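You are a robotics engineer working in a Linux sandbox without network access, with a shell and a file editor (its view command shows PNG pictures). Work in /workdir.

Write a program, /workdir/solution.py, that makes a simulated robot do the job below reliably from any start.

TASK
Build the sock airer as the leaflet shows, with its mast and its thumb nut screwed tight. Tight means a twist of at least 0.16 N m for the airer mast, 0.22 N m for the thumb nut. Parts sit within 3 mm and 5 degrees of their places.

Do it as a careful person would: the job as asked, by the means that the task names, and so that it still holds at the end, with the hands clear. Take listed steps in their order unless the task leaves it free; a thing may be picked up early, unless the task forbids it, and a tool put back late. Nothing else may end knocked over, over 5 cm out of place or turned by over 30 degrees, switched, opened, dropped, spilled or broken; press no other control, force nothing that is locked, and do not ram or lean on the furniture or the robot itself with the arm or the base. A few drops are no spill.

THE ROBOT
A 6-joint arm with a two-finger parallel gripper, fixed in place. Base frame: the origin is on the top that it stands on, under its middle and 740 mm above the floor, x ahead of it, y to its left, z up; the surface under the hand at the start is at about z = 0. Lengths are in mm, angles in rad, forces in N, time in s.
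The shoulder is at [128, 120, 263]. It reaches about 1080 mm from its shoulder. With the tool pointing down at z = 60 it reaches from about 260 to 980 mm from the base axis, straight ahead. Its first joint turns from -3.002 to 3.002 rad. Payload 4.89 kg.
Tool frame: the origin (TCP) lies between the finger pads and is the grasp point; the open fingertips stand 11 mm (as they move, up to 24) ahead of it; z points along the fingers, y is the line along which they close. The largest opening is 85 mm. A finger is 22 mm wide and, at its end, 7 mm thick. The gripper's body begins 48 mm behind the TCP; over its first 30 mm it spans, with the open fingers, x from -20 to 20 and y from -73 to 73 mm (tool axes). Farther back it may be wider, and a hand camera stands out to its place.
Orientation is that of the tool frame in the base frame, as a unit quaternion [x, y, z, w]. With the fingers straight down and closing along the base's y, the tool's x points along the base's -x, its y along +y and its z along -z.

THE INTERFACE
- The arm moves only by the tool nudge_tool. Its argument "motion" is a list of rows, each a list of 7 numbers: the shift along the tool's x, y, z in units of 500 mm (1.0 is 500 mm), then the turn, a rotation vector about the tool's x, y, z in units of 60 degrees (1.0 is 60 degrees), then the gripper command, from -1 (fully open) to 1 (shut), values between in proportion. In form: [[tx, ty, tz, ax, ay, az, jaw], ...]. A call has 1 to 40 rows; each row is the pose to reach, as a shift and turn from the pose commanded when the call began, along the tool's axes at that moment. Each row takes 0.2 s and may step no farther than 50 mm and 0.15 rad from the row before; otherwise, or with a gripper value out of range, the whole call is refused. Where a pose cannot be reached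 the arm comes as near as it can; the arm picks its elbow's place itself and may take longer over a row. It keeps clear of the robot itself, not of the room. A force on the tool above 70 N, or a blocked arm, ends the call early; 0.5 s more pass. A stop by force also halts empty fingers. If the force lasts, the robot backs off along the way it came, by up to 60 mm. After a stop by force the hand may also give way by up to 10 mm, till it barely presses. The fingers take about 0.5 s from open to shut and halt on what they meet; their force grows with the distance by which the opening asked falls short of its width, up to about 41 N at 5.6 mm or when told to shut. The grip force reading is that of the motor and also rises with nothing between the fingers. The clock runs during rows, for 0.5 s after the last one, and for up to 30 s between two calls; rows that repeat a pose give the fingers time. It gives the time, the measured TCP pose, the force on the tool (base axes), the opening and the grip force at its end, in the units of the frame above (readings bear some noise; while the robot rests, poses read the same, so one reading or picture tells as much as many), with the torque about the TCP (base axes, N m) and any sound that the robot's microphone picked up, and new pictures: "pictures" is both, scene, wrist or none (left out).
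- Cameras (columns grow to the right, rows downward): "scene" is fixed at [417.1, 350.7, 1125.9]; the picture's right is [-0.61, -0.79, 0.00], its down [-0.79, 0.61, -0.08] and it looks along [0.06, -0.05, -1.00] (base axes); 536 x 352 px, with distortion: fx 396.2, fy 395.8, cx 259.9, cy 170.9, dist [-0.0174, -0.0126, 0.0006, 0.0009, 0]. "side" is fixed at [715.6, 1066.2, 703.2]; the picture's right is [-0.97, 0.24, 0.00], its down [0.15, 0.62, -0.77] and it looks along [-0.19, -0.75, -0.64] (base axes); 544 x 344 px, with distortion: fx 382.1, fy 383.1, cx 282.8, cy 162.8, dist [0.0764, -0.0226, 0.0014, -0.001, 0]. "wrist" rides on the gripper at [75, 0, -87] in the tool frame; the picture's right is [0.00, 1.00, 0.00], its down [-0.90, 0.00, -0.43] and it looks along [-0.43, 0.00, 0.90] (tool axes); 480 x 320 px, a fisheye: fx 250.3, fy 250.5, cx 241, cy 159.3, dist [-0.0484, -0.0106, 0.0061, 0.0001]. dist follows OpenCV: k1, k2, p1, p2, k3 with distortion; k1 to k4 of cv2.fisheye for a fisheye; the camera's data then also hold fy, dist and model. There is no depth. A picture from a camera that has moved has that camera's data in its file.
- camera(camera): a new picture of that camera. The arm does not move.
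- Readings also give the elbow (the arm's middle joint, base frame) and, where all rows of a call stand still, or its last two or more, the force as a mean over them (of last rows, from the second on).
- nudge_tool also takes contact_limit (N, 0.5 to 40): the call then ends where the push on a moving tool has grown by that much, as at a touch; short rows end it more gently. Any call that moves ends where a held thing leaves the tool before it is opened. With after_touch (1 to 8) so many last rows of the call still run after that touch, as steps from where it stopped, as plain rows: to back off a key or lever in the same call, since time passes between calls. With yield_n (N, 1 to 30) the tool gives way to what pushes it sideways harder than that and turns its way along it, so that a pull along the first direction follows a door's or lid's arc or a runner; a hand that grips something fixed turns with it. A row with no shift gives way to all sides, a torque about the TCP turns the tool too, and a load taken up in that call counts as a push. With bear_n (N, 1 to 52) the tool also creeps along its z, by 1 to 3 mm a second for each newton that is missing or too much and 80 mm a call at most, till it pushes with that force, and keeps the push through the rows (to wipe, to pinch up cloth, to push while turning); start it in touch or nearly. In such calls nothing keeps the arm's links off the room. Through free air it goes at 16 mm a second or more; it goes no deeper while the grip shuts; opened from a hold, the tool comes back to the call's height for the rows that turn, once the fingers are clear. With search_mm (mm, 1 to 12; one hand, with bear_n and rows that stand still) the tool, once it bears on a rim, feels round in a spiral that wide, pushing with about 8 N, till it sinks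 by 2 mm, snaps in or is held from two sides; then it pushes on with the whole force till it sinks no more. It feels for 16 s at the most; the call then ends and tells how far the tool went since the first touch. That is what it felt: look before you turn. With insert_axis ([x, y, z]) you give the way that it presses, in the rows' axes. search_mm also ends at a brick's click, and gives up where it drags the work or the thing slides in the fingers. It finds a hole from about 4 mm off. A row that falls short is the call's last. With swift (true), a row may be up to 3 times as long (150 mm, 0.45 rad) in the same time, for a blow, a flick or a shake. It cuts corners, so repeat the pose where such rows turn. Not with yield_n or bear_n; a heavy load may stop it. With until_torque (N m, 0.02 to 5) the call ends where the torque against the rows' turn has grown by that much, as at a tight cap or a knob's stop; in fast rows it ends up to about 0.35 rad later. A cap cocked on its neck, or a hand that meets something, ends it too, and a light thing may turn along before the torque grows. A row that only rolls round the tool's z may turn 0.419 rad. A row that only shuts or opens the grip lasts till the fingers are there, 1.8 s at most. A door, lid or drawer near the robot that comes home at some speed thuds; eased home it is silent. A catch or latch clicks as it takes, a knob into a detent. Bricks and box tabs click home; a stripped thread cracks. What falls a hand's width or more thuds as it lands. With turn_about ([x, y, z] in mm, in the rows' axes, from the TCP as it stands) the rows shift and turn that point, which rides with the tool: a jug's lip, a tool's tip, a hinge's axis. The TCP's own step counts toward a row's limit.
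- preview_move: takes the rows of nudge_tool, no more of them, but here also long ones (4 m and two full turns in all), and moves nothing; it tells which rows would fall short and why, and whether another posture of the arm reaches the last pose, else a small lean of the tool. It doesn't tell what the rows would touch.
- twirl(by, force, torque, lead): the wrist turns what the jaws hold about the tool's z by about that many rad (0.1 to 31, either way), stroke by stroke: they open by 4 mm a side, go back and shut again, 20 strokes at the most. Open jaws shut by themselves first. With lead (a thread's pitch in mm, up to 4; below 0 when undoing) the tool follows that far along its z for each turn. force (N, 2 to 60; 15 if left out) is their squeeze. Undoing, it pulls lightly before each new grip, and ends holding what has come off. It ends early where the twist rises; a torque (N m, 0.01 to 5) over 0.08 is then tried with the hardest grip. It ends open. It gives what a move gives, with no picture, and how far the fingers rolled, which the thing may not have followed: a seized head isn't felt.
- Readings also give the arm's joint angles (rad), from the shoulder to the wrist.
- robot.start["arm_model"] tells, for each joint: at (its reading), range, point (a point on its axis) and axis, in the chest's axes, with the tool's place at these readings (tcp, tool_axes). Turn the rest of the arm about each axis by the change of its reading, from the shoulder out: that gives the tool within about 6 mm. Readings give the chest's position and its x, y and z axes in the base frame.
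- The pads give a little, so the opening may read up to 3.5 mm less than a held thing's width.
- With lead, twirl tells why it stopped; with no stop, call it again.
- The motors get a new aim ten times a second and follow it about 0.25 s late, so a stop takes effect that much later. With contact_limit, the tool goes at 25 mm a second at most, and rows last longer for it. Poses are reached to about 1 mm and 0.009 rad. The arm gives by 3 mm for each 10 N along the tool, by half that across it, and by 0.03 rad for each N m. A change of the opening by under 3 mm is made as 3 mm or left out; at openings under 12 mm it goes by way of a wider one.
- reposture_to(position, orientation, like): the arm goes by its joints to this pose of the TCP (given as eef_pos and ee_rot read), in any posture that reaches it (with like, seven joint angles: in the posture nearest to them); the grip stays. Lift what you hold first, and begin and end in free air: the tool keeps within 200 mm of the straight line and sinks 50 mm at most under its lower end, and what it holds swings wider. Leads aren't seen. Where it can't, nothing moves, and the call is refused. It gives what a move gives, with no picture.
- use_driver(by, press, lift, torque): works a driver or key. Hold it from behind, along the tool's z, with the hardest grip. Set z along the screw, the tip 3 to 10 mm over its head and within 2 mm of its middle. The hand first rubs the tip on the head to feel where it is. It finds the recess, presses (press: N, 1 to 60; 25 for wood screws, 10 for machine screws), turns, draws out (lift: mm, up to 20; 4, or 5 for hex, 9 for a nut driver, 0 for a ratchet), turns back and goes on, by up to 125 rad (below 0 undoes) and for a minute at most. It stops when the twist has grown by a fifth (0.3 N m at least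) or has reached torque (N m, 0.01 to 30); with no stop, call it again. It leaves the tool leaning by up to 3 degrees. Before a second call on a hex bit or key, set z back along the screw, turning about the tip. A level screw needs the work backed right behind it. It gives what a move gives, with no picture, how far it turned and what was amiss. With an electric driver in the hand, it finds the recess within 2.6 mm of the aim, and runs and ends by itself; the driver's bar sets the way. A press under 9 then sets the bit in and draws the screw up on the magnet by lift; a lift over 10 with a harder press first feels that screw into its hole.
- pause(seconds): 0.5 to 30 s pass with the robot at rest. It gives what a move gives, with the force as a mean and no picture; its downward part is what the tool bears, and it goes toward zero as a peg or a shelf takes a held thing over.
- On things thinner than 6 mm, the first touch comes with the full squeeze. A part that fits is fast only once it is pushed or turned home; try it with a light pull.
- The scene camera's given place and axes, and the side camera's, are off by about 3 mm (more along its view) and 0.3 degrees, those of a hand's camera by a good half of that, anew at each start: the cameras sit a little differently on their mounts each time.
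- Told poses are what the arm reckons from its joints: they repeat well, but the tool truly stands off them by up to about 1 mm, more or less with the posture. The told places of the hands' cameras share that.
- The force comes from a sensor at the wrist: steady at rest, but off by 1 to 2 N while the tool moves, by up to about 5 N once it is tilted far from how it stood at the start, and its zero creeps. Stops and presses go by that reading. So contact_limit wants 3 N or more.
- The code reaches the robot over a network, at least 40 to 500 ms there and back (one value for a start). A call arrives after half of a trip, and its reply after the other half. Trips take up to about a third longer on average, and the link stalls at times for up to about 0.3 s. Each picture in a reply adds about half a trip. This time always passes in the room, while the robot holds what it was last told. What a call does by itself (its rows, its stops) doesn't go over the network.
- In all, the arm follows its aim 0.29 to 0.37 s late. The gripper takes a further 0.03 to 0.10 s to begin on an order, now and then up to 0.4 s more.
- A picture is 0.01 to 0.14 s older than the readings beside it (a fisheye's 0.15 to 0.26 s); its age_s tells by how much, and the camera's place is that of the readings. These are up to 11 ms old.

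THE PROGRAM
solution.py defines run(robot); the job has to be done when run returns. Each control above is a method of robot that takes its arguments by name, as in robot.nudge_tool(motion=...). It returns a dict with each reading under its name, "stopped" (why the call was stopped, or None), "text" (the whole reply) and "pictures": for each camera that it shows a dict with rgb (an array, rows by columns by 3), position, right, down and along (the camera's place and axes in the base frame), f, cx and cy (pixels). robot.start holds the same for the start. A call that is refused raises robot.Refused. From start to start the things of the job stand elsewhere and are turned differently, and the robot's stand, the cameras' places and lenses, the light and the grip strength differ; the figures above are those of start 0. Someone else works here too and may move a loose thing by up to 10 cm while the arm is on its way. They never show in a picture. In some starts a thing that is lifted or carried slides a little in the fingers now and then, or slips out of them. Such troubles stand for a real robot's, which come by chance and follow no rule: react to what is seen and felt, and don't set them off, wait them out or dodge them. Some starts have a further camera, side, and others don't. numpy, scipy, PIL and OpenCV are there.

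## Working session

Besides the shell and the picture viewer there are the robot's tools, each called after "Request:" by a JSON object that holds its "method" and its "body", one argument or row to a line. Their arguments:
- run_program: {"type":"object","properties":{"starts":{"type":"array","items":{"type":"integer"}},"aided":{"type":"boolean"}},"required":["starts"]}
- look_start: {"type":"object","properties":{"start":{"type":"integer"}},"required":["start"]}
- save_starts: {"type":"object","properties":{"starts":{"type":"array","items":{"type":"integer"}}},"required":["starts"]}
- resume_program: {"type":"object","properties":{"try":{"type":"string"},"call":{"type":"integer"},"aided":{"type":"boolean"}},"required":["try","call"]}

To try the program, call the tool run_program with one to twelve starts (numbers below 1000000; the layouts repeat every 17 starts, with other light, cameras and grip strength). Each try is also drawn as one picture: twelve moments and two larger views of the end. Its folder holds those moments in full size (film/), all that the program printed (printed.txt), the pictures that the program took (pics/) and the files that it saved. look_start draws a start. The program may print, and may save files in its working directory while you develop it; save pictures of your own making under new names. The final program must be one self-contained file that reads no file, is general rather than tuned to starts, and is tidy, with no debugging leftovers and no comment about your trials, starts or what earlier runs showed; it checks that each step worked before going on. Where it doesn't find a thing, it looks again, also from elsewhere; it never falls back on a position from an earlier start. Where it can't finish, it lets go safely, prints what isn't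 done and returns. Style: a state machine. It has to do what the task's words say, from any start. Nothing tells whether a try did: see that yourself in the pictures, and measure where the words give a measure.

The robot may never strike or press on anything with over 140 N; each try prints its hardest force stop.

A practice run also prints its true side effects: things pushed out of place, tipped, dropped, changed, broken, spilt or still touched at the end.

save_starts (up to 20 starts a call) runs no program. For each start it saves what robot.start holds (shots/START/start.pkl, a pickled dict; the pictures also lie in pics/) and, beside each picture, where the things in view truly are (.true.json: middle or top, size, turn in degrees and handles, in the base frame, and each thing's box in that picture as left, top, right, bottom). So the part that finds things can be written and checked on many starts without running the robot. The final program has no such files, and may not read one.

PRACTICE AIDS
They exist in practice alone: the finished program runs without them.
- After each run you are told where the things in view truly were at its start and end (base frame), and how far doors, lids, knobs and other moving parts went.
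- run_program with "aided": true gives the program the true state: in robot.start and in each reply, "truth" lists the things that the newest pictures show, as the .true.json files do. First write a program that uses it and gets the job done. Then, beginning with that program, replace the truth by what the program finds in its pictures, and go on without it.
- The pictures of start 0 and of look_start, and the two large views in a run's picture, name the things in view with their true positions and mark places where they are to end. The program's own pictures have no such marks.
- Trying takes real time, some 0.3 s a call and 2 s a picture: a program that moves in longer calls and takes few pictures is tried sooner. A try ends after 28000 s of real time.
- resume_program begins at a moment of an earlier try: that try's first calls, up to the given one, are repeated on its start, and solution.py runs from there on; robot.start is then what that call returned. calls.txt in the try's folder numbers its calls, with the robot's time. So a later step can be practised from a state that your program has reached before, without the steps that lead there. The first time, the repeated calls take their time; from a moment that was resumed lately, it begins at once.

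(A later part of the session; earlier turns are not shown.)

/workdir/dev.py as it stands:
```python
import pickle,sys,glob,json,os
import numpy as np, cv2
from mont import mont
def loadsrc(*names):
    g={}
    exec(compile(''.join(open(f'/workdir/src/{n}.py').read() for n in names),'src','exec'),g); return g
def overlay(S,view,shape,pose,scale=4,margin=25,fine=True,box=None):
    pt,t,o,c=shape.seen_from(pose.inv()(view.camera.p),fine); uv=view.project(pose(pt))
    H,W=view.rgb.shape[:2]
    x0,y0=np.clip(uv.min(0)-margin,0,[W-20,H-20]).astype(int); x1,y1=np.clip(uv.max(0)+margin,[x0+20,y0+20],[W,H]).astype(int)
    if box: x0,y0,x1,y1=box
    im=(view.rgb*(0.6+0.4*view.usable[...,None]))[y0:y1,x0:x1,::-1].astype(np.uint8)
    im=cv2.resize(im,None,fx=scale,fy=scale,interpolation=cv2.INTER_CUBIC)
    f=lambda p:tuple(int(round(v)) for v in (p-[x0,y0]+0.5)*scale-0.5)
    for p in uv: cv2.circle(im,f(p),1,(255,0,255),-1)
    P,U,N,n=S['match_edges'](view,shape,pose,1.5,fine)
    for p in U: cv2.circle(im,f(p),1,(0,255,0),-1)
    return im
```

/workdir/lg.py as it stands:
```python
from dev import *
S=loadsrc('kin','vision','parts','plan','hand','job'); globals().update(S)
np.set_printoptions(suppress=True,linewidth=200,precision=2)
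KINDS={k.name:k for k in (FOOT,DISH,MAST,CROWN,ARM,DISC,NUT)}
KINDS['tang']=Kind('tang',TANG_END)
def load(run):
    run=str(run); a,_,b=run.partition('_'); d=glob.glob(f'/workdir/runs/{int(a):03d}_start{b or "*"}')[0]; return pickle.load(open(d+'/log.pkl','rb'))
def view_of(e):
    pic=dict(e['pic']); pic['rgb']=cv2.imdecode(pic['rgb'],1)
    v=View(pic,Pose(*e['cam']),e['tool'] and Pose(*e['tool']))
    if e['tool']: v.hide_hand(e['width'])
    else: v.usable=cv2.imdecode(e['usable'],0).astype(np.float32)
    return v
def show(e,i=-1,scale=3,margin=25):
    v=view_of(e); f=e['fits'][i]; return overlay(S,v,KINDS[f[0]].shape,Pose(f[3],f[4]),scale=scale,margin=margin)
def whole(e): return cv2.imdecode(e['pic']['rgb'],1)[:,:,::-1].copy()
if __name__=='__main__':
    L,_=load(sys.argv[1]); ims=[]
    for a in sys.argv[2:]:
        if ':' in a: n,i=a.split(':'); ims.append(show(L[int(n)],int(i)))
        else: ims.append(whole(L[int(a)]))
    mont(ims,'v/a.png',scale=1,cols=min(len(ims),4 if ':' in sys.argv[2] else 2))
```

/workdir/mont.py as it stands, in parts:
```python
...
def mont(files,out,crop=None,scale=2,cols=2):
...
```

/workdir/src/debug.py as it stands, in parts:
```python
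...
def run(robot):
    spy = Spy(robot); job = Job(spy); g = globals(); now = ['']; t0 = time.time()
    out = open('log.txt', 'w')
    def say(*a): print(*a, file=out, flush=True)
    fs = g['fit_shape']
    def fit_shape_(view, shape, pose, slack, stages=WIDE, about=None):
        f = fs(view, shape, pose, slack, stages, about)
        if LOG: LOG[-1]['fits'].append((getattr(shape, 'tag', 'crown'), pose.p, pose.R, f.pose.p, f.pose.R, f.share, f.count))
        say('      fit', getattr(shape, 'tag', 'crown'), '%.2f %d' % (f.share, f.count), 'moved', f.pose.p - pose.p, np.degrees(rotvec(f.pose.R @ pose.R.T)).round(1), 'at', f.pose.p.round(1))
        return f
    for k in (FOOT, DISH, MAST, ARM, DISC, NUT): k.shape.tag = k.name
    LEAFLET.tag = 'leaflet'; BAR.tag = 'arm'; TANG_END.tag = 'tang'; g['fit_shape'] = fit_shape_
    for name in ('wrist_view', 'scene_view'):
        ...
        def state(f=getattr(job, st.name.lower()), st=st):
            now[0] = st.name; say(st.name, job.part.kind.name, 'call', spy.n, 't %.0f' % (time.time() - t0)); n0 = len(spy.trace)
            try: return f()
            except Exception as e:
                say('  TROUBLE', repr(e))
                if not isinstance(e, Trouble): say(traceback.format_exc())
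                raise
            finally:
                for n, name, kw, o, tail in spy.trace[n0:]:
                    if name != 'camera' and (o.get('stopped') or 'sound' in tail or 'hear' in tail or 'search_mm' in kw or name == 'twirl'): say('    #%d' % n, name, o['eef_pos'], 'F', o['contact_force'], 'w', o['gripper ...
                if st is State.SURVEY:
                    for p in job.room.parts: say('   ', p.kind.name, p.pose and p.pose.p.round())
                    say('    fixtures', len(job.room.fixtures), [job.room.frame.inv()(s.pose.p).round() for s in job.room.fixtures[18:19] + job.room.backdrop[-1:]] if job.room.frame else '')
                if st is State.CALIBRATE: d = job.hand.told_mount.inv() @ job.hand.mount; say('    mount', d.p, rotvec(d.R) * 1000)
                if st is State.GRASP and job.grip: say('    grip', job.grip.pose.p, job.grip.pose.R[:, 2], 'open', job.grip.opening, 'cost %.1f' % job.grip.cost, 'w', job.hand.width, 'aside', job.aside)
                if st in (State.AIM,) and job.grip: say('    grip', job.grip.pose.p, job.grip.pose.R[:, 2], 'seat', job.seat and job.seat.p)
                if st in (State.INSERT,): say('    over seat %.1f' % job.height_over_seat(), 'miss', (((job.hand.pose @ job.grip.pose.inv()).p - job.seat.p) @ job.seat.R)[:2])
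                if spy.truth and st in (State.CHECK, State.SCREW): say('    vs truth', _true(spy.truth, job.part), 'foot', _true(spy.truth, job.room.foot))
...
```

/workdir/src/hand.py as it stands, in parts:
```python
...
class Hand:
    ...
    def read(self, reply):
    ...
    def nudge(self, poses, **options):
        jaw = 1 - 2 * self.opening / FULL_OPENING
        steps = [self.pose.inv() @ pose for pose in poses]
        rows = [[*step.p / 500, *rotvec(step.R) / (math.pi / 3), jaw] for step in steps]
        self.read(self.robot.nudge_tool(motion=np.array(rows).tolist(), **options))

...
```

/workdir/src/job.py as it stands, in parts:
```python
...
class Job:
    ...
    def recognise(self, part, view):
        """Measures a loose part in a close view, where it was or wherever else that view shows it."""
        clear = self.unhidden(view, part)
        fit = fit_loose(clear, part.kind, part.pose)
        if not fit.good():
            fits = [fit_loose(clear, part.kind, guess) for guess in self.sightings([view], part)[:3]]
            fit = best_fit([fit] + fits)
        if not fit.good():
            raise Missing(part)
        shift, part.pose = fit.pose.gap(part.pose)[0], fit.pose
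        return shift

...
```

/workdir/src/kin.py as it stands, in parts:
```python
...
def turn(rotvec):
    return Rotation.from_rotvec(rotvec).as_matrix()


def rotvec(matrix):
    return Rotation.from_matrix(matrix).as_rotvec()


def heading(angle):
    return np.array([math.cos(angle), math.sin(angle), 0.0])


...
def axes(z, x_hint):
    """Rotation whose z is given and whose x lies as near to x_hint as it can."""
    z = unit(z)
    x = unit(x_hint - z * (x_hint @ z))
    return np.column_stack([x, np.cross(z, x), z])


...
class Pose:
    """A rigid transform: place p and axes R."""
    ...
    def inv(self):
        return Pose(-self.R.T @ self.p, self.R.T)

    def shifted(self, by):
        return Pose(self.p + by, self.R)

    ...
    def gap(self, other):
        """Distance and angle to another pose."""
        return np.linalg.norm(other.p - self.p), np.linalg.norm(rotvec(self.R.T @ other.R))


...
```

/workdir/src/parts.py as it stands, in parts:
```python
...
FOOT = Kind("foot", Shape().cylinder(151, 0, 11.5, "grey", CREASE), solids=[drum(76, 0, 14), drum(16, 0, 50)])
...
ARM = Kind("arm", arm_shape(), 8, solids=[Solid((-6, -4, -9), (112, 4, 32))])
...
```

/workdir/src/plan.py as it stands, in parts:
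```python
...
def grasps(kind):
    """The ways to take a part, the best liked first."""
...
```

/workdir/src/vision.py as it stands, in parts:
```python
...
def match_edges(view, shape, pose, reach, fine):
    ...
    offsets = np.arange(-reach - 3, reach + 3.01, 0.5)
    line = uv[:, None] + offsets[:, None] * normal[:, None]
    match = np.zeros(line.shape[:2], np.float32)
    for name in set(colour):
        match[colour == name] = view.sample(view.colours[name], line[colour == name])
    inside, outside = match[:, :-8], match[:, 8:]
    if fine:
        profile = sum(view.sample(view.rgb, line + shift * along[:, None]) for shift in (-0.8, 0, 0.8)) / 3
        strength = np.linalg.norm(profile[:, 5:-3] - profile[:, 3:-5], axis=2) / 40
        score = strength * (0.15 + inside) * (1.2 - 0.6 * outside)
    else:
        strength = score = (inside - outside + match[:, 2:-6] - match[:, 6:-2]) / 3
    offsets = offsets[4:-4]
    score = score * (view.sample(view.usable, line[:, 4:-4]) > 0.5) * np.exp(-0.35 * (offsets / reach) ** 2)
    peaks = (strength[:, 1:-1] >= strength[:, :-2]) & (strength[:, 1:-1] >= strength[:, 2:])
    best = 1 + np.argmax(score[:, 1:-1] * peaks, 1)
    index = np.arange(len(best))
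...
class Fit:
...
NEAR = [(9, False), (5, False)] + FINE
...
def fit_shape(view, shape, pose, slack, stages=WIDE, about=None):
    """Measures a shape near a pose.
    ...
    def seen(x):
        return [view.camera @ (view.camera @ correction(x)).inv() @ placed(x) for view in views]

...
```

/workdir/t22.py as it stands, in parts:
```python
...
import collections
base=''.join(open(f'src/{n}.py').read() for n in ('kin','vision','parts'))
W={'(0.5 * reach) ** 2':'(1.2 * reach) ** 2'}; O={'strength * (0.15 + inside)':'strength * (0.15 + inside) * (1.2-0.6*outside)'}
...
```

View /workdir/v/a.png

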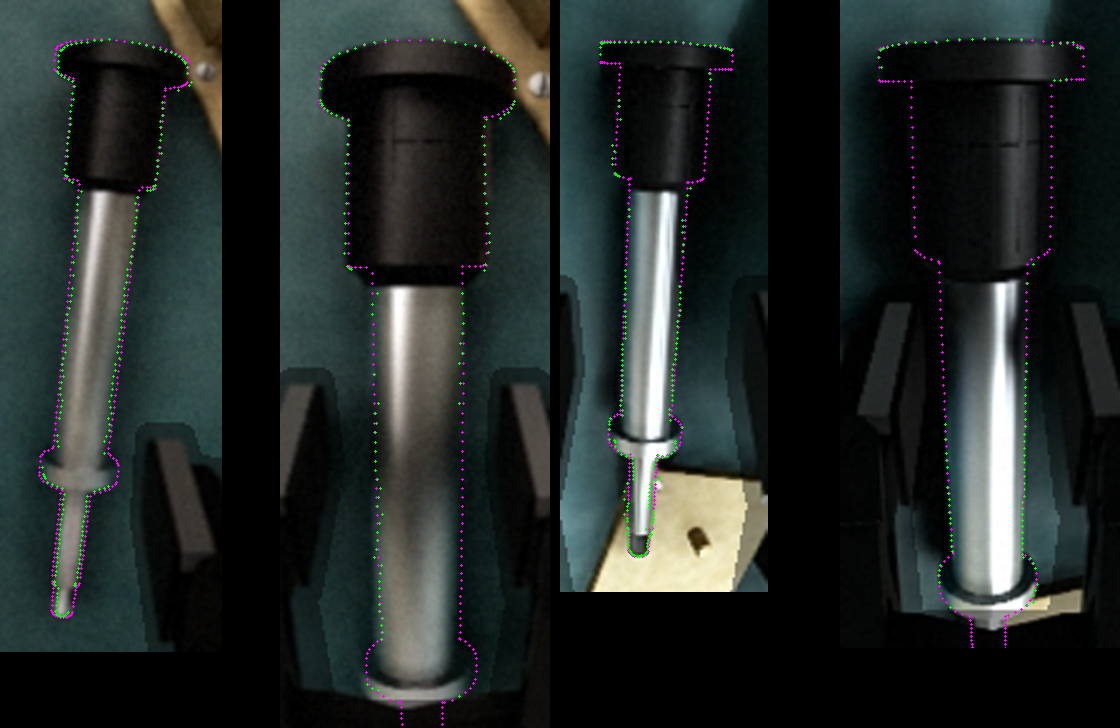

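View /workdir/v/b.png

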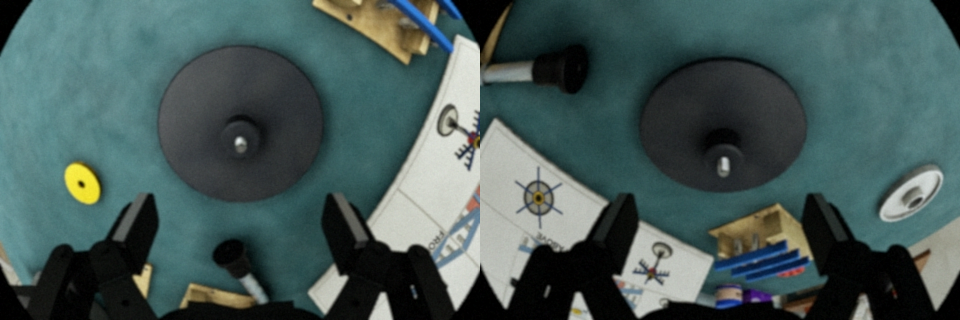

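```bash
cd /workdir && cat > t25.py <<'E'
from lg import *
import collections
base=''.join(open(f'src/{n}.py').read() for n in ('kin','vision','parts'))
A="strength = np.linalg.norm(profile[:, 5:-3] - profile[:, 3:-5], axis=2) / 40"
def var(a,b): return {A:f"strength = np.linalg.norm(profile[:, 5:-3] - profile[:, 3:-5], axis=2) / ({a} + {b} * profile.mean((1, 2))[:, None])"}
V={'base':{},'12+.25':var(12,.25),'18+.15':var(18,.15),'20':var(20,0),'8+.2':var(8,.2)}
items=[]
for run in sys.argv[1:]:
    L,_=load(run); seen=collections.Counter()
    for i,e in enumerate(L):
        if not e['fits'] or e['state'] not in ('LOOK','GRASP','CALIBRATE'): continue
        f=max([f for f in e['fits']],key=lambda f:f[5]*f[6]); k=KINDS[f[0]]
        T=[t for t in e['truth'] if t['name'].endswith(k.name)]; P=Pose(f[3],f[4]); mid=P({'mast':(0,0,97),'arm':(53,0,11)}.get(k.name,(0,0,k.height/2)))
        if not T or min(np.linalg.norm((mid-t['centre'])[:2]) for t in T)>8: continue
        seen[k.name]+=1
        if seen[k.name]<=(2 if k in (ARM,FOOT) else 4): items.append((run,i,k.name,view_of(e),P))
res=collections.defaultdict(lambda:collections.defaultdict(lambda:([],[])))
for name,rep in V.items():
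    s=base
    for a,b in rep.items(): assert a in s; s=s.replace(a,b)
    g={'__name__':'x'}; exec(s,g); rnd=np.random.default_rng(0)
    for run,i,kn,v,P in items:
        k=g[kn.upper()]; fit=lambda P:g['fit_shape'](v,k.shape,P,(15,15,0,0,0,0)) if kn=='foot' else g['fit_loose'](v,k,P)
        res[kn][name][0].append(fit(P).share)
        for _ in range(2 if kn!='arm' else 0):
            r=fit(P.shifted(rnd.uniform(30,100)*heading(rnd.uniform(0,7))))
            if r.pose.gap(P)[0]>12 and r.count>=18: res[kn][name][1].append(r.share)
for kn,d in res.items():
    print('%-6s'%kn,' | '.join('%s T %.2f %.2f F %.2f'%(n,np.min(t),np.median(t),max(f+[0])) for n,(t,f) in d.items()))
E
time python3 t25.py 24 26_0 26_5 26_7 26_9 26_13 26_15
```

```text
foot   base T 0.72 0.89 F 0.12 | 12+.25 T 0.75 0.90 F 0.16 | 18+.15 T 0.75 0.90 F 0.14 | 20 T 0.78 0.91 F 0.19 | 8+.2 T 0.76 0.91 F 0.19
dish   base T 0.91 0.98 F 0.12 | 12+.25 T 0.91 0.98 F 0.13 | 18+.15 T 0.91 0.98 F 0.13 | 20 T 0.91 0.98 F 0.20 | 8+.2 T 0.91 0.98 F 0.12
mast   base T 0.44 0.66 F 0.35 | 12+.25 T 0.49 0.73 F 0.40 | 18+.15 T 0.48 0.72 F 0.38 | 20 T 0.50 0.72 F 0.38 | 8+.2 T 0.56 0.75 F 0.41
crown  base T 0.98 0.99 F 0.09 | 12+.25 T 0.98 0.99 F 0.10 | 18+.15 T 0.98 0.99 F 0.10 | 20 T 0.98 0.99 F 0.09 | 8+.2 T 0.98 0.99 F 0.08
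arm    base T 0.83 0.88 F 0.00 | 12+.25 T 0.83 0.88 F 0.00 | 18+.15 T 0.83 0.88 F 0.00 | 20 T 0.83 0.88 F 0.00 | 8+.2 T 0.83 0.88 F 0.00
disc   base T 0.72 0.90 F 0.17 | 12+.25 T 0.73 0.90 F 0.17 | 18+.15 T 0.73 0.90 F 0.16 | 20 T 0.73 0.90 F 0.22 | 8+.2 T 0.75 0.90 F 0.16
nut    base T 0.58 1.00 F 0.00 | 12+.25 T 0.79 1.00 F 0.00 | 18+.15 T 0.75 1.00 F 0.00 | 20 T 0.76 1.00 F 0.00 | 8+.2 T 0.83 1.00 F 0.00
real	0m25.603s
user	0m25.231s
sys	0m0.564s
```

```bash
cd /workdir && sed -i 's|strength = np.linalg.norm(profile\[:, 5:-3\] - profile\[:, 3:-5\], axis=2) / 40|strength = np.linalg.norm(profile[:, 5:-3] - profile[:, 3:-5], axis=2)\n        strength /= 8 + 0.2 * profile.mean((1, 2))[:, None]|' src/vision.py && for s in 0 5 13; do echo == $s; awk '/^AIM arm/{p=1} /^(CHOOSE|LOOK|GRASP|RELEASE)/{p=0} /^CHECK arm/{p=1} p' runs/026_start$s/log.txt | grep -v "view\|fit foot\|vs truth" | sed 's/stopped in row [0-9]*: the force on the tool changed.*/touch/; s/nudge_tool//; s/mean force.*the tool went since//' | cut -c1-150; done | head -150
```

```text
== 0
AIM arm call 105 t 233
      fit arm 0.88 107 moved [-0.09  0.38 -1.66] [-1.6  2.6  0.2] at [545.  142.  217.1]
      fit tang 0.81 70 moved [0.76 0.83 0.01] [ 0.  0. -0.] at [545.9 142.4 218.8]
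      fit crown 0.94 217 moved [-0.09 -0.94 -0.1 ] [-1.5  0.6 -0.1] at [573.  159.7 170.1]
    grip [22.08  0.28 43.5 ] [ 0.  0. -1.] seat [557.04 149.41 176.23]
INSERT arm call 107 t 240
    #116  [539.0, 136.8, 221.2] F [-0.3, 0.3, 0.9] w 7.9 | touch
    over seat 1.4 miss [0.09 0.49]
CHECK arm call 118 t 255
      fit arm 0.84 232 moved [ 0.14  0.25 -0.88] [ 3.8 -3.8  0.2] at [557.2 149.7 175.4]
AIM arm call 127 t 266
      fit arm 0.93 135 moved [ 0.07  0.06 -1.9 ] [-0.8  0.9  0.4] at [602.7 177.2 217.4]
      fit tang 0.93 78 moved [-0.49 -0.22  0.  ] [ 0. -0. -0.] at [602.1 176.9 219.3]
      fit crown 0.92 195 moved [1.86 1.68 0.43] [ 1.6 -3.2  0.2] at [574.5 160.1 170.6]
    grip [21.53 -0.07 43.5 ] [-0. -0. -1.] seat [590.2  170.18 177.65]
INSERT arm call 129 t 271
    #137  [606.6, 180.0, 222.3] F [0.2, 0.3, 1.0] w 7.9 | touch
    over seat 0.1 miss [-0.11 -0.46]
CHECK arm call 139 t 286
      fit arm 0.86 238 moved [2.31 1.05 4.39] [-1.7  2.9 -0.7] at [592.5 171.2 182. ]
AIM arm call 148 t 297
      fit arm 0.98 120 moved [ 0.1  -0.13 -2.44] [ 0.6  1.2 -0. ] at [542.8 174.5 217.2]
      fit tang 0.98 84 moved [ 1.01 -0.65  0.02] [ 0. -0. -0.] at [543.7 173.9 219.7]
      fit crown 0.86 165 moved [ 0.22  0.32 -0.38] [-0.6  1.7 -0.9] at [574.5 160.4 170.2]
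    grip [22.2  -0.11 43.5 ] [-0. -0. -1.] seat [557.58 169.23 176.09]
INSERT arm call 151 t 306
    #156  [536.6, 178.9, 220.2] F [-0.5, 0.2, 0.6] w 7.9 | touch
    over seat 0.7 miss [ 0.67 -0.02]
CHECK arm call 158 t 318
      fit arm 0.75 206 moved [ 2.94 -1.54  3.97] [-2.1 -3.8 -1.4] at [560.5 167.7 180.1]
AIM arm call 168 t 333
      fit arm 1.00 124 moved [-2.96  1.72  0.78] [ 1.8  3.4 -0.1] at [599.1 145.7 219.3]
      fit tang 0.98 84 moved [ 0.07 -0.03  0.  ] [-0. -0.  0.] at [599.2 145.7 219.3]
      fit crown 0.85 145 moved [-0.21 -0.71  0.47] [-1.9 -1.9 -1. ] at [574.3 160.4 170.6]
    grip [21.43 -0.09 44.24] [ 0.07  0.   -1.  ] seat [590.6  151.23 177.59]
INSERT arm call 170 t 338
    #178  [606.7, 141.2, 223.0] F [-0.4, 0.0, 0.8] w 7.9 | touch
    over seat 0.2 miss [-0.32 -0.15]
CHECK arm call 180 t 354
      fit arm 0.97 268 moved [-2.58  1.    1.41] [2.3 4.5 0.3] at [588.  152.2 179. ]
AIM arm call 189 t 365
      fit arm 0.96 135 moved [-0.11  0.95  1.42] [ 1.6 -0.  -0.2] at [572.2 128.1 221.2]
      fit tang 0.95 80 moved [-0.01  0.2  -0.  ] [-0.  0.  0.] at [572.3 127.3 219.8]
      fit crown 0.77 117 moved [ 0.09 -0.88 -0.11] [-0.9  0.2  0.2] at [574.9 159.9 170.5]
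    grip [21.21  0.01 43.5 ] [-0. -0. -1.] seat [574.97 141.11 177.08]
INSERT arm call 191 t 371
    #198  [573.3, 120.8, 221.4] F [-1.2, -0.6, 0.3] w 7.9 | touch
    over seat 0.3 miss [ 0.32 -0.1 ]
CHECK arm call 200 t 384
      fit arm 0.94 259 moved [ 0.72 -3.76 -1.95] [ 5.3 -0.1 -0.1] at [575.7 137.3 175.1]
AIM arm call 209 t 396
      fit arm 0.62 74 moved [ 0.07  0.55 -1.98] [-1.2 -0.1 -0. ] at [573.4 194.8 215.7]
      fit tang 0.90 74 moved [-0.02  0.75 -0.01] [-0.  0. -0.] at [573.3 195.  217.7]
      fit crown 0.69 90 moved [-0.21  0.71 -0.07] [ 0.2  1.  -0.5] at [574.9 159.6 170.5]
    grip [20.24  0.   43.5 ] [ 0. -0. -1.] seat [574.48 178.79 176.  ]
INSERT arm call 211 t 405
  TROUBLE Trouble('the arm fell short')
    over seat 16.3 miss [-1.25  1.28]
RECOVER arm call 217 t 422
  TROUBLE Trouble('the arm fell short')
RECOVER arm call 218 t 426
AIM arm call 219 t 427
      fit arm 0.43 62 moved [ 0.35 -1.78 -1.14] [-1.5 -0.1  0. ] at [573.8 192.2 218. ]
      fit tang 0.73 60 moved [ 0.29 -0.49  0.01] [0. 0. 0.] at [573.7 193.5 219.2]
      fit crown 0.67 88 moved [-0.61  0.67  0.11] [ 0.9  0.7 -0.7] at [573.6 160.1 170.6]
    grip [20.72  0.31 43.48] [ 0. -0. -1.] seat [573.52 179.18 176.4 ]
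INSERT arm call 221 t 430
  TROUBLE Trouble('it stays 5 mm over its seat')
    #225  [571.8, 201.1, 236.7] F [0.0, 6.9, -0.8] w 7.9 | touch
    #228  [571.9, 201.2, 238.6] F [-0.3, 6.3, -2.6] w 7.9 | touch
    #232  [572.0, 201.7, 239.5] F [-0.5, 6.4, -2.6] w 7.9 | touch
    #234  [572.1, 204.5, 234.2] F [-0.5, 0.8, -0.7] w 7.9 | stopped in row 3: it sank and bears again, or is held from two sides; the c //  the first 
    #235  [570.1, 210.0, 227.6] F [-0.6, 1.0, 0.4] w 7.9 | stopped in row 3: it sank and bears again, or is held from two sides; the c //  the first t
    #236  [570.3, 214.5, 222.5] F [-0.3, -0.8, 0.9] w 7.9 | stopped in row 3: it sank and bears again, or is held from two sides; the c //  the first 
    over seat 5.2 miss [10.03  0.79]
RECOVER arm call 236 t 533
AIM arm call 237 t 535
      fit arm 0.67 83 moved [-0.47 -6.4  -2.94] [-1.9  0.  -0.1] at [572.7 188.4 216.8]
      fit tang 0.93 97 moved [-0.02 -2.56  0.01] [-0. -0.  0.] at [572.7 185.8 216.8]
      fit crown 0.73 90 moved [-0.47 -0.11 -0.1 ] [-0.3  0.9  1.8] at [572.8 159.3 170.5]
    grip [28.07 -0.16 47.37] [ 0.03 -0.   -1.  ] seat [572.16 178.4  176.2 ]
INSERT arm call 239 t 538
    #247  [570.9, 207.5, 228.6] F [0.1, 0.2, -1.5] w 7.9 | touch
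    #248  [571.0, 211.3, 222.0] F [-0.8, 0.5, 4.7] w 7.9 |  //  the first touch: [-0.2, 3.1, -4.8] SEARCH
    over seat -0.9 miss [3.75 0.28]
CHECK arm call 250 t 605
      fit arm 0.37 102 moved [ 0.35  0.12 -2.08] [-1.  -0.6 -0.7] at [572.5 178.5 174.1]
      fit arm 0.19 38 moved [-0.13  0.18  0.1 ] [ 0.6 -0.1 -0.3] at [572.  178.6 176.3]
      fit arm 0.28 77 moved [ 0.86  2.91 -1.85] [ 1.1 -1.2  1. ] at [573.  181.3 174.4]
  TROUBLE Missing('the arm is not where it was')
RECOVER arm call 256 t 617
SEEK arm call 258 t 619
== 5
AIM arm call 114 t 250
      fit arm 0.88 119 moved [ 0.32 -0.31 -0.09] [ 0.3  0.8 -0.1] at [452.9 251.9 220.1]
      fit tang 0.98 82 moved [ 0.43 -0.36 -0.  ] [-0. -0. -0.] at [453.  251.8 220.1]
      fit crown 0.92 212 moved [ 0.09 -0.22 -0.88] [-0.4 -1.2  0.1] at [486.4 242.  170.9]
    grip [21.51 -0.23 43.49] [-0.  0. -1.] seat [467.98 247.3  176.47]
INSERT arm call 117 t 259
    #129  [446.1, 253.8, 221.0] F [-0.1, -0.2, 0.8] w 8.0 | touch
    over seat 1.5 miss [0.43 0.1 ]
CHECK arm call 131 t 277
      fit arm 0.86 237 moved [ 0.09 -0.23  0.83] [-1.1 -3.4 -0.7] at [468.1 247.1 177.3]
AIM arm call 141 t 292
      fit arm 0.82 115 moved [-1.    0.56 -1.05] [-0.2 -1.  -0.2] at [517.8 233.7 220.3]
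      fit tang 0.77 66 moved [-1.46  0.68 -0.01] [-0. -0. -0.] at [517.3 233.8 221.3]
      fit crown 0.92 194 moved [1.41 0.16 0.39] [-0.9 -3.3 -0.4] at [486.9 242.4 171.2]
    grip [22.59 -0.25 43.5 ] [ 0.  0. -1.] seat [504.56 237.15 178.76]
INSERT arm call 143 t 297
    #155  [523.3, 231.3, 222.9] F [0.4, 0.4, 0.5] w 8.0 | touch
    over seat -0.9 miss [ 0.28 -0.07]
CHECK arm call 157 t 315
      fit arm 0.93 257 moved [-1.67  1.98 -3.67] [3.7 2.6 0.1] at [502.9 239.1 175.1]
AIM arm call 166 t 326
      fit arm 0.93 122 moved [0.85 0.62 0.91] [-0.4  0.3 -0.3] at [461.8 220.1 219.5]
      fit tang 0.98 82 moved [0.57 0.29 0.01] [ 0. -0.  0.] at [461.5 219.8 218.6]
      fit crown 0.87 167 moved [ 0.09 -0.36 -0.5 ] [-0.2  2.3  0.1] at [487.5 241.4 170.8]
    grip [21.62 -0.19 43.49] [-0.  0. -1.] seat [473.58 228.45 176.54]
INSERT arm call 168 t 332
    #172  [455.9, 214.6, 220.7] F [-0.5, 0.2, 1.2] w 8.0 | touch
    over seat 1.0 miss [ 0.09 -0.21]
CHECK arm call 174 t 342
      fit arm 0.91 251 moved [0.57 0.3  3.77] [ 4.4 -4.2  1.3] at [474.1 228.8 180.3]
AIM arm call 183 t 355
      fit arm 0.66 84 moved [-1.   -0.85 -0.65] [-0.7  0.7  0.1] at [509.8 266.7 220.4]
      fit tang 0.98 84 moved [-1.14 -0.97 -0.  ] [-0.  0. -0.] at [509.6 266.6 221.1]
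      fit crown 0.84 144 moved [-0.19  0.68  0.19] [ 2.  -0.5  1.2] at [486.4 242.3 170.9]
    grip [22.49 -0.08 43.49] [ 0.  0. -1.] seat [499.59 255.58 177.73]
INSERT arm call 185 t 361
    #189  [513.6, 271.2, 221.6] F [-0.2, 0.1, 2.2] w 8.0 | touch
    over seat -0.6 miss [0.41 0.26]
CHECK arm call 191 t 371
      fit arm 0.89 246 moved [1.1  2.41 1.28] [-2.6  6.9 -0.2] at [500.7 258.  179. ]
AIM arm call 200 t 383
      fit arm 0.73 96 moved [ 0.   -0.5  -0.96] [-0.6 -0.1 -0. ] at [476.8 274.4 218.9]
      fit tang 0.98 82 moved [ 0.08 -0.81 -0.  ] [0. 0. 0.] at [476.9 274.1 219.9]
      fit crown 0.75 113 moved [ 0.12  0.19 -0.41] [-0.5  0.5 -0.2] at [486.7 242.4 170.5]
    grip [21.8  -0.14 43.48] [ 0.  0. -1.] seat [481.66 260.75 176.4 ]
INSERT arm call 203 t 392
    #213  [474.3, 282.1, 220.9] F [0.0, 0.4, 1.9] w 8.0 | touch
    over seat 1.3 miss [0.22 0.11]
CHECK arm call 215 t 409
      fit arm 0.78 215 moved [ 0.32  0.14 -0.  ] [-0.5 -0.1  0.1] at [482.  260.9 176.4]
AIM arm call 225 t 424
      fit arm 0.98 128 moved [-0.12  0.9   0.28] [-0.7 -0.2 -0.4] at [493.9 210.9 218.7]
      fit tang 0.94 79 moved [-0.06  0.78 -0.  ] [-0. -0.  0.] at [493.9 210.7 218.4]
      fit crown 0.71 93 moved [-0.17 -0.3   0.01] [-0.2 -0.   0.1] at [487.1 242.5 170.5]
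    grip [21.77 -0.15 43.5 ] [-0.  0. -1.] seat [491.7  224.13 176.72]
INSERT arm call 227 t 429
```

```bash
cd /workdir && cat > tr.py <<'E'
from lg import *
L,T=load(sys.argv[1])
for t in T[int(sys.argv[2])-1:int(sys.argv[3])]:
    o=t[3]
    if t[1]!='camera': print(t[0],t[1][:5],{k:v for k,v in t[2].items() if k!='insert_axis'} or '',o.get('time'),o.get('eef_pos'),'F',o.get('contact_force'),'T',o.get('torque'),o.get('gripper_width'),(o.get('stopped') or '')[:60],t[4][:90])
E
python3 tr.py 26_0 209 236; sed -n 213,219p runs/026_start0/calls.txt | cut -c1-250; python3 - <<'E'
from lg import *
L,_=load('26_0'); idx=[i for i,e in enumerate(L) if 209<=e['call']<=256]; print(idx,[L[i]['call'] for i in idx]); mont([whole(L[i]) for i in idx[:4]],'v/a.png',scale=1,cols=2)
E
```

```text
209 nudge  489.2 [821.8, 418.7, 146.0] F [-0.3, 0.0, -1.3] T [0.02, -0.02, -0.01] 7.9  
210 nudge  496.8 [571.7, 215.6, 261.0] F [0.1, -0.3, -0.9] T [0.04, 0.04, -0.02] 7.9  
212 nudge  499.1 [572.4, 200.4, 258.7] F [-0.5, -0.4, -1.2] T [0.07, -0.06, -0.02] 7.9  
213 nudge  500.3 [572.4, 201.5, 242.1] F [-1.3, 3.6, 5.9] T [-0.1, 0.05, -0.04] 7.9  
214 nudge  501.5 [572.7, 201.6, 241.9] F [-2.3, 7.7, 13.9] T [-0.16, -0.07, -0.04] 7.9  
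215 nudge  502.6 [573.2, 201.9, 241.4] F [-0.6, 10.6, 16.5] T [0.0, -0.1, 0.0] 7.9  
216 nudge  503.8 [572.8, 202.2, 240.9] F [0.7, 14.4, 21.5] T [0.02, -0.13, 0.04] 7.9  
217 nudge  505.0 [571.2, 199.5, 235.1] F [-1.2, 11.8, 12.1] T [-0.01, -0.24, 0.02] 7.9  
218 nudge  506.4 [571.4, 215.8, 308.7] F [-1.0, -0.3, -1.1] T [0.05, -0.14, -0.02] 7.9  
219 nudge  507.6 [570.9, 216.4, 320.3] F [-0.8, 0.0, -0.6] T [-0.01, -0.08, -0.02] 7.9  
220 nudge  509.4 [572.7, 214.8, 262.4] F [-0.7, -0.1, -0.4] T [0.01, -0.08, -0.01] 7.9  
222 nudge  511.7 [572.1, 201.1, 259.8] F [-0.8, 1.2, -0.3] T [0.05, -0.13, 0.01] 7.9  
223 nudge  512.9 [572.2, 201.8, 241.2] F [-0.8, 8.2, 3.2] T [0.12, -0.09, -0.01] 7.9  
224 nudge  514.1 [572.2, 200.3, 239.6] F [-0.7, 8.9, 2.8] T [0.0, -0.08, -0.01] 7.9  
225 nudge {'contact_limit': 4} 515.3 [571.8, 201.1, 236.7] F [0.0, 6.9, -0.8] T [0.2, -0.09, 0.0] 7.9 stopped in row 2: the force on the tool changed by as much a 
226 nudge  516.5 [572.1, 200.3, 237.6] F [-0.9, 5.6, -3.3] T [0.35, -0.09, -0.03] 7.9  
227 nudge  517.7 [571.9, 200.5, 239.5] F [-1.2, 6.5, -3.1] T [0.23, -0.14, -0.03] 7.9  
228 nudge {'contact_limit': 4} 518.8 [571.9, 201.2, 238.6] F [-0.3, 6.3, -2.6] T [0.29, -0.03, -0.01] 7.9 stopped in row 2: the force on the tool changed by as much a 
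229 nudge  520.0 [571.7, 200.5, 240.2] F [-0.1, 6.1, -3.3] T [0.28, -0.14, 0.01] 7.9  
230 nudge  521.1 [572.4, 200.4, 240.2] F [-1.1, 5.8, -2.3] T [0.34, -0.13, -0.02] 7.9  
231 nudge  522.3 [571.9, 200.4, 240.2] F [-0.8, 6.3, -1.4] T [0.36, -0.11, -0.03] 7.9  
232 nudge {'contact_limit': 4} 523.5 [572.0, 201.7, 239.5] F [-0.5, 6.4, -2.6] T [0.25, -0.14, 0.0] 7.9 stopped in row 2: the force on the tool changed by as much a 
233 nudge  524.6 [571.9, 200.7, 240.5] F [-0.4, 6.2, -3.5] T [0.26, -0.06, -0.03] 7.9  
234 nudge {'bear_n': 4, 'search_mm': 2} 527.7 [572.1, 204.5, 234.2] F [-0.5, 0.8, -0.7] T [0.0, -0.09, 0.01] 7.9 stopped in row 3: it sank and bears again, or is held from t mean force: [-0.33, 4.98, 1.49] / the tool went since the first touch: [-0.5, 3.9, -5.7]
235 nudge {'bear_n': 4, 'search_mm': 2} 537.8 [570.1, 210.0, 227.6] F [-0.6, 1.0, 0.4] T [0.04, -0.14, 0.02] 7.9 stopped in row 3: it sank and bears again, or is held from t mean force: [-0.38, 1.35, 3.03] / the tool went since the first touch: [-1.8, 5.2, -6.5]
236 nudge {'bear_n': 4, 'search_mm': 2} 551.5 [570.3, 214.5, 222.5] F [-0.3, -0.8, 0.9] T [0.03, -0.11, -0.01] 7.9 stopped in row 3: it sank and bears again, or is held from t mean force: [-0.26, 1.0, 3.08] / the tool went since the first touch: [-0.2, 4.5, -5.0]
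213 500.3 s nudge_tool
214 501.5 s nudge_tool
215 502.6 s nudge_tool
216 503.8 s nudge_tool
217 505.0 s nudge_tool
218 506.4 s nudge_tool
219 507.6 s nudge_tool
[48, 49, 50, 51, 52, 53] [211, 221, 239, 251, 254, 256]
```

View /workdir/v/a.png

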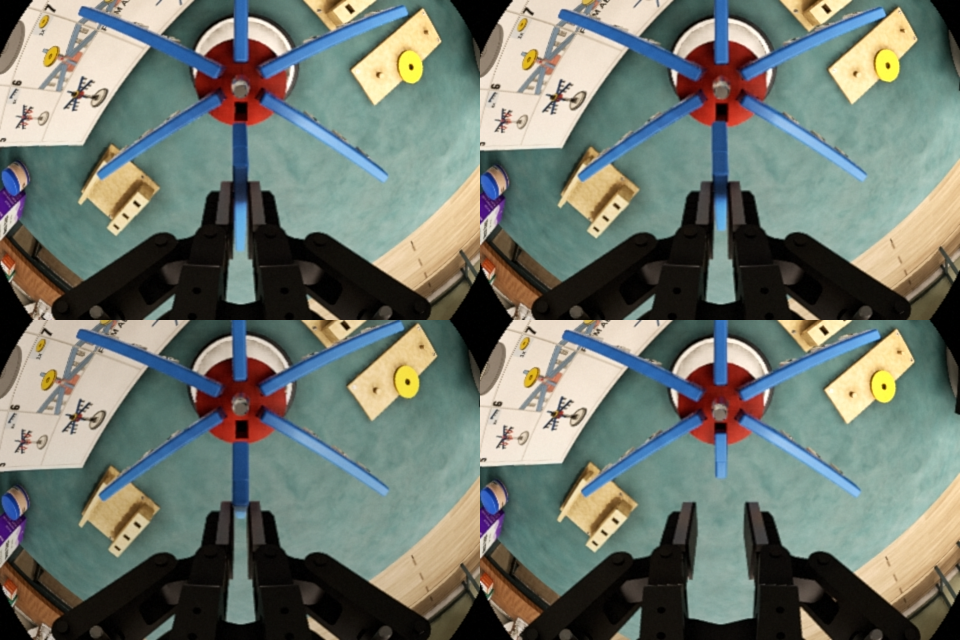

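```bash
cd /workdir && for s in 0 13; do awk '/^(AIM|SET_ASIDE)/{p=1} /^(CHOOSE|LOOK|GRASP|RELEASE|INSERT)/{p=0} p' runs/026_start$s/log.txt | grep "AIM\|SET_\|grip" | paste - - | cut -c1-110; done; cat > t26.py <<'E'
from lg import *
L,_=load(sys.argv[1]); ims=[]
for i in map(int,sys.argv[2:]):
    e=L[i]; v=view_of(e); g0=v.tool@grasps(ARM)[0].pose.inv(); about=Pose(v.tool((0,0,17)),axes(g0.R[:,2],np.cross(v.tool.R[:,1],g0.R[:,2]))); out=[]
    for a in range(-20,61,5):
        ax=g0.R[:,1]; g=Pose(about.p,turn(math.radians(a)*ax))@Pose(-about.p)@g0
        r=fit_shape(v,ARM.shape,g,(3,0.5,3,0.004,0.06,0.004),NEAR,about); d=g0.inv()@r.pose; out.append((r.share*r.count,r,a,math.degrees(rotvec(d.R)[1]),(g0.R.T@(r.pose(g0.inv()(about.p))-about.p))))
    print(i,' '.join('%d:%.0f/%.2f/%d'%(o[2],o[3],o[1].share,o[1].count) for o in out)); b=max(out,key=lambda o:o[0]); print('   best',b[3],b[4]); ims.append(overlay(S,v,ARM.shape,b[1].pose,scale=4,margin=15))
    T=[t for t in e['truth'] if t['name'].endswith('arm')]; print('   ',min(T,key=lambda t:np.linalg.norm(b[1].pose((53,0,11))-t['centre'])), b[1].pose((53,0,11)))
mont(ims,'v/a.png',scale=1,cols=len(ims))
E
python3 t26.py 26_0 44 40 48 49 50
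```

```text
AIM dish call 31 t 44	    grip [ 0.11 -0.24 28.44] [ 0.  0. -1.] seat [573.77 159.84  14.  ]
AIM mast call 47 t 64	    grip [13.2   0.16 79.8 ] [-0.94 -0.   -0.34] seat [573.58 160.51  42.  ]
AIM crown call 84 t 197	    grip [-2.79 -4.7  26.45] [ 0.25  0.43 -0.87] seat [573.69 160.77 171.  ]
AIM arm call 105 t 233	    grip [22.08  0.28 43.5 ] [ 0.  0. -1.] seat [557.04 149.41 176.23]
AIM arm call 127 t 266	    grip [21.53 -0.07 43.5 ] [-0. -0. -1.] seat [590.2  170.18 177.65]
AIM arm call 148 t 297	    grip [22.2  -0.11 43.5 ] [-0. -0. -1.] seat [557.58 169.23 176.09]
AIM arm call 168 t 333	    grip [21.43 -0.09 44.24] [ 0.07  0.   -1.  ] seat [590.6  151.23 177.59]
AIM arm call 189 t 365	    grip [21.21  0.01 43.5 ] [-0. -0. -1.] seat [574.97 141.11 177.08]
AIM arm call 209 t 396	    grip [20.24  0.   43.5 ] [ 0. -0. -1.] seat [574.48 178.79 176.  ]
AIM arm call 219 t 427	    grip [20.72  0.31 43.48] [ 0. -0. -1.] seat [573.52 179.18 176.4 ]
AIM arm call 237 t 535	    grip [28.07 -0.16 47.37] [ 0.03 -0.   -1.  ] seat [572.16 178.4  176.2 ]
AIM dish call 32 t 44	    grip [ 0.47  0.54 28.22] [-0. -0. -1.] seat [ 398.31 -488.45   14.  ]
SET_ASIDE mast call 57 t 78	AIM mast call 70 t 97
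    grip [10.72 -0.07 87.32] [-0.98 -0.    0.18] seat [ 398.32 -488.29   42.  ]	AIM crown call 118 t 275
    grip [ 0.19 -0.14 23.33] [-0. -0. -1.] seat [ 397.97 -489.01  171.  ]	AIM arm call 135 t 321
    grip [22.42 -0.16 43.5 ] [ 0. -0. -1.] seat [ 400.66 -470.04  177.06]	AIM arm call 152 t 350
    grip [22.05  0.12 46.26] [-0.04 -0.   -1.  ] seat [ 395.25 -507.04  177.54]	AIM arm call 171 t 380
    grip [22.58  0.04 46.27] [-0.03  0.   -1.  ] seat [ 383.94 -476.96  176.14]	AIM arm call 198 t 430
    grip [21.69  0.27 43.49] [-0. -0. -1.] seat [ 413.05 -500.72  177.89]	AIM arm call 216 t 462
    grip [22.33  0.05 45.54] [-0.06  0.   -1.  ] seat [ 382.08 -495.85  176.  ]	AIM arm call 245 t 520
    grip [22.79  0.1  43.5 ] [ 0.  0. -1.] seat [ 381.97 -495.41  175.92]	AIM arm call 277 t 652
    grip [25.27  0.24 46.03] [ 0.07  0.   -1.  ] seat [ 417.71 -484.91  176.84]	AIM arm call 300 t 697
    grip [23.19  0.08 45.8 ] [-0.06 -0.   -1.  ] seat [ 381.09 -493.34  175.87]	AIM disc call 326 t 751
    grip [-0.18 -0.08 22.23] [ 0. -0. -1.] seat [ 395.78 -489.29  209.  ]	AIM nut call 343 t 803
    grip [ 0.78 -0.12 27.02] [ 0. -0. -1.] seat [ 396.48 -489.39  226.  ]	
44 -20:-13/0.94/104 -15:-8/0.93/109 -10:-3/0.99/118 -5:0/0.98/128 0:2/0.96/135 5:4/0.92/129 10:8/0.91/116 15:17/0.85/94 20:18/0.86/85 25:24/0.84/49 30:29/0.83/45 35:34/0.82/42 40:40/0.89/42 45:44/0.91/42 50:48/0.82/36 55:53/0.74/32 60:57/0.72/29
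   best 2.3076632275833275 [ 0.04 -0.17  0.67]
    {'name': 'airer arm', 'centre': [573.0, 74.0, 231.0], 'size': [118.0, 8.0, 41.0], 'yaw': -89.0, 'tilt': 2, 'foot_top_z': [210.0, 252.0]} [572.39  74.75 230.26]
40 -20:-11/0.87/96 -15:-6/0.80/101 -10:-1/0.80/102 -5:4/1.00/121 0:4/0.99/122 5:5/1.00/122 10:5/1.00/120 15:13/0.93/109 20:16/0.93/99 25:24/0.91/58 30:29/0.90/54 35:33/0.91/52 40:37/1.00/55 45:42/1.00/52 50:45/1.00/49 55:50/0.94/44 60:58/0.65/24
   best 4.538767944811076 [-2.02  0.1   0.68]
    {'name': 'airer arm', 'centre': [647.0, 120.0, 227.0], 'size': [118.0, 8.0, 41.0], 'yaw': -28.0, 'tilt': 4, 'foot_top_z': [202.0, 251.0]} [645.81 120.52 227.92]
48 -20:-15/0.79/83 -15:-11/0.75/83 -10:-7/0.71/77 -5:-2/0.63/76 0:2/0.60/74 5:6/0.55/70 10:11/0.73/92 15:16/0.88/86 20:20/0.93/82 25:24/0.99/83 30:25/0.99/82 35:25/0.99/81 40:38/0.77/36 45:43/0.77/33 50:47/0.75/30 55:53/0.65/22 60:59/0.62/26
   best 24.458471978873725 [-2.65 -0.04 -7.41]
    {'name': 'airer arm', 'centre': [573.0, 238.0, 204.0], 'size': [118.0, 8.0, 41.0], 'yaw': 90.0, 'tilt': 24, 'foot_top_z': [161.0, 247.0]} [572.66 235.19 209.06]
49 -20:-12/0.74/89 -15:-8/0.71/89 -10:-5/0.61/77 -5:-1/0.49/68 0:3/0.44/62 5:8/0.45/55 10:12/0.43/49 15:16/0.44/45 20:20/0.50/41 25:25/0.62/37 30:29/0.64/36 35:34/0.67/35 40:41/0.84/41 45:42/0.87/39 50:48/0.72/29 55:53/0.74/25 60:60/0.63/26
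   best -11.690432766401022 [-4.86 -0.22 -3.87]
    {'name': 'airer arm', 'centre': [573.0, 231.0, 200.0], 'size': [118.0, 8.0, 41.0], 'yaw': 91.0, 'tilt': 36, 'foot_top_z': [149.0, 252.0]} [572.81 244.03 232.46]
50 -20:-10/0.69/87 -15:-7/0.67/87 -10:-4/0.67/88 -5:-0/0.66/85 0:4/0.66/82 5:8/0.60/78 10:12/0.56/72 15:18/0.57/58 20:21/0.93/82 25:26/0.93/76 30:31/0.93/67 35:35/0.78/40 40:40/0.79/38 45:44/0.77/34 50:49/0.77/30 55:53/0.76/26 60:58/0.76/26
   best 20.932567900973236 [-4.2   0.18 -4.5 ]
    {'name': 'airer arm', 'centre': [573.0, 219.0, 196.0], 'size': [118.0, 8.0, 41.0], 'yaw': 90.0, 'tilt': 53, 'foot_top_z': [137.0, 255.0]} [572.51 235.62 215.63]
```

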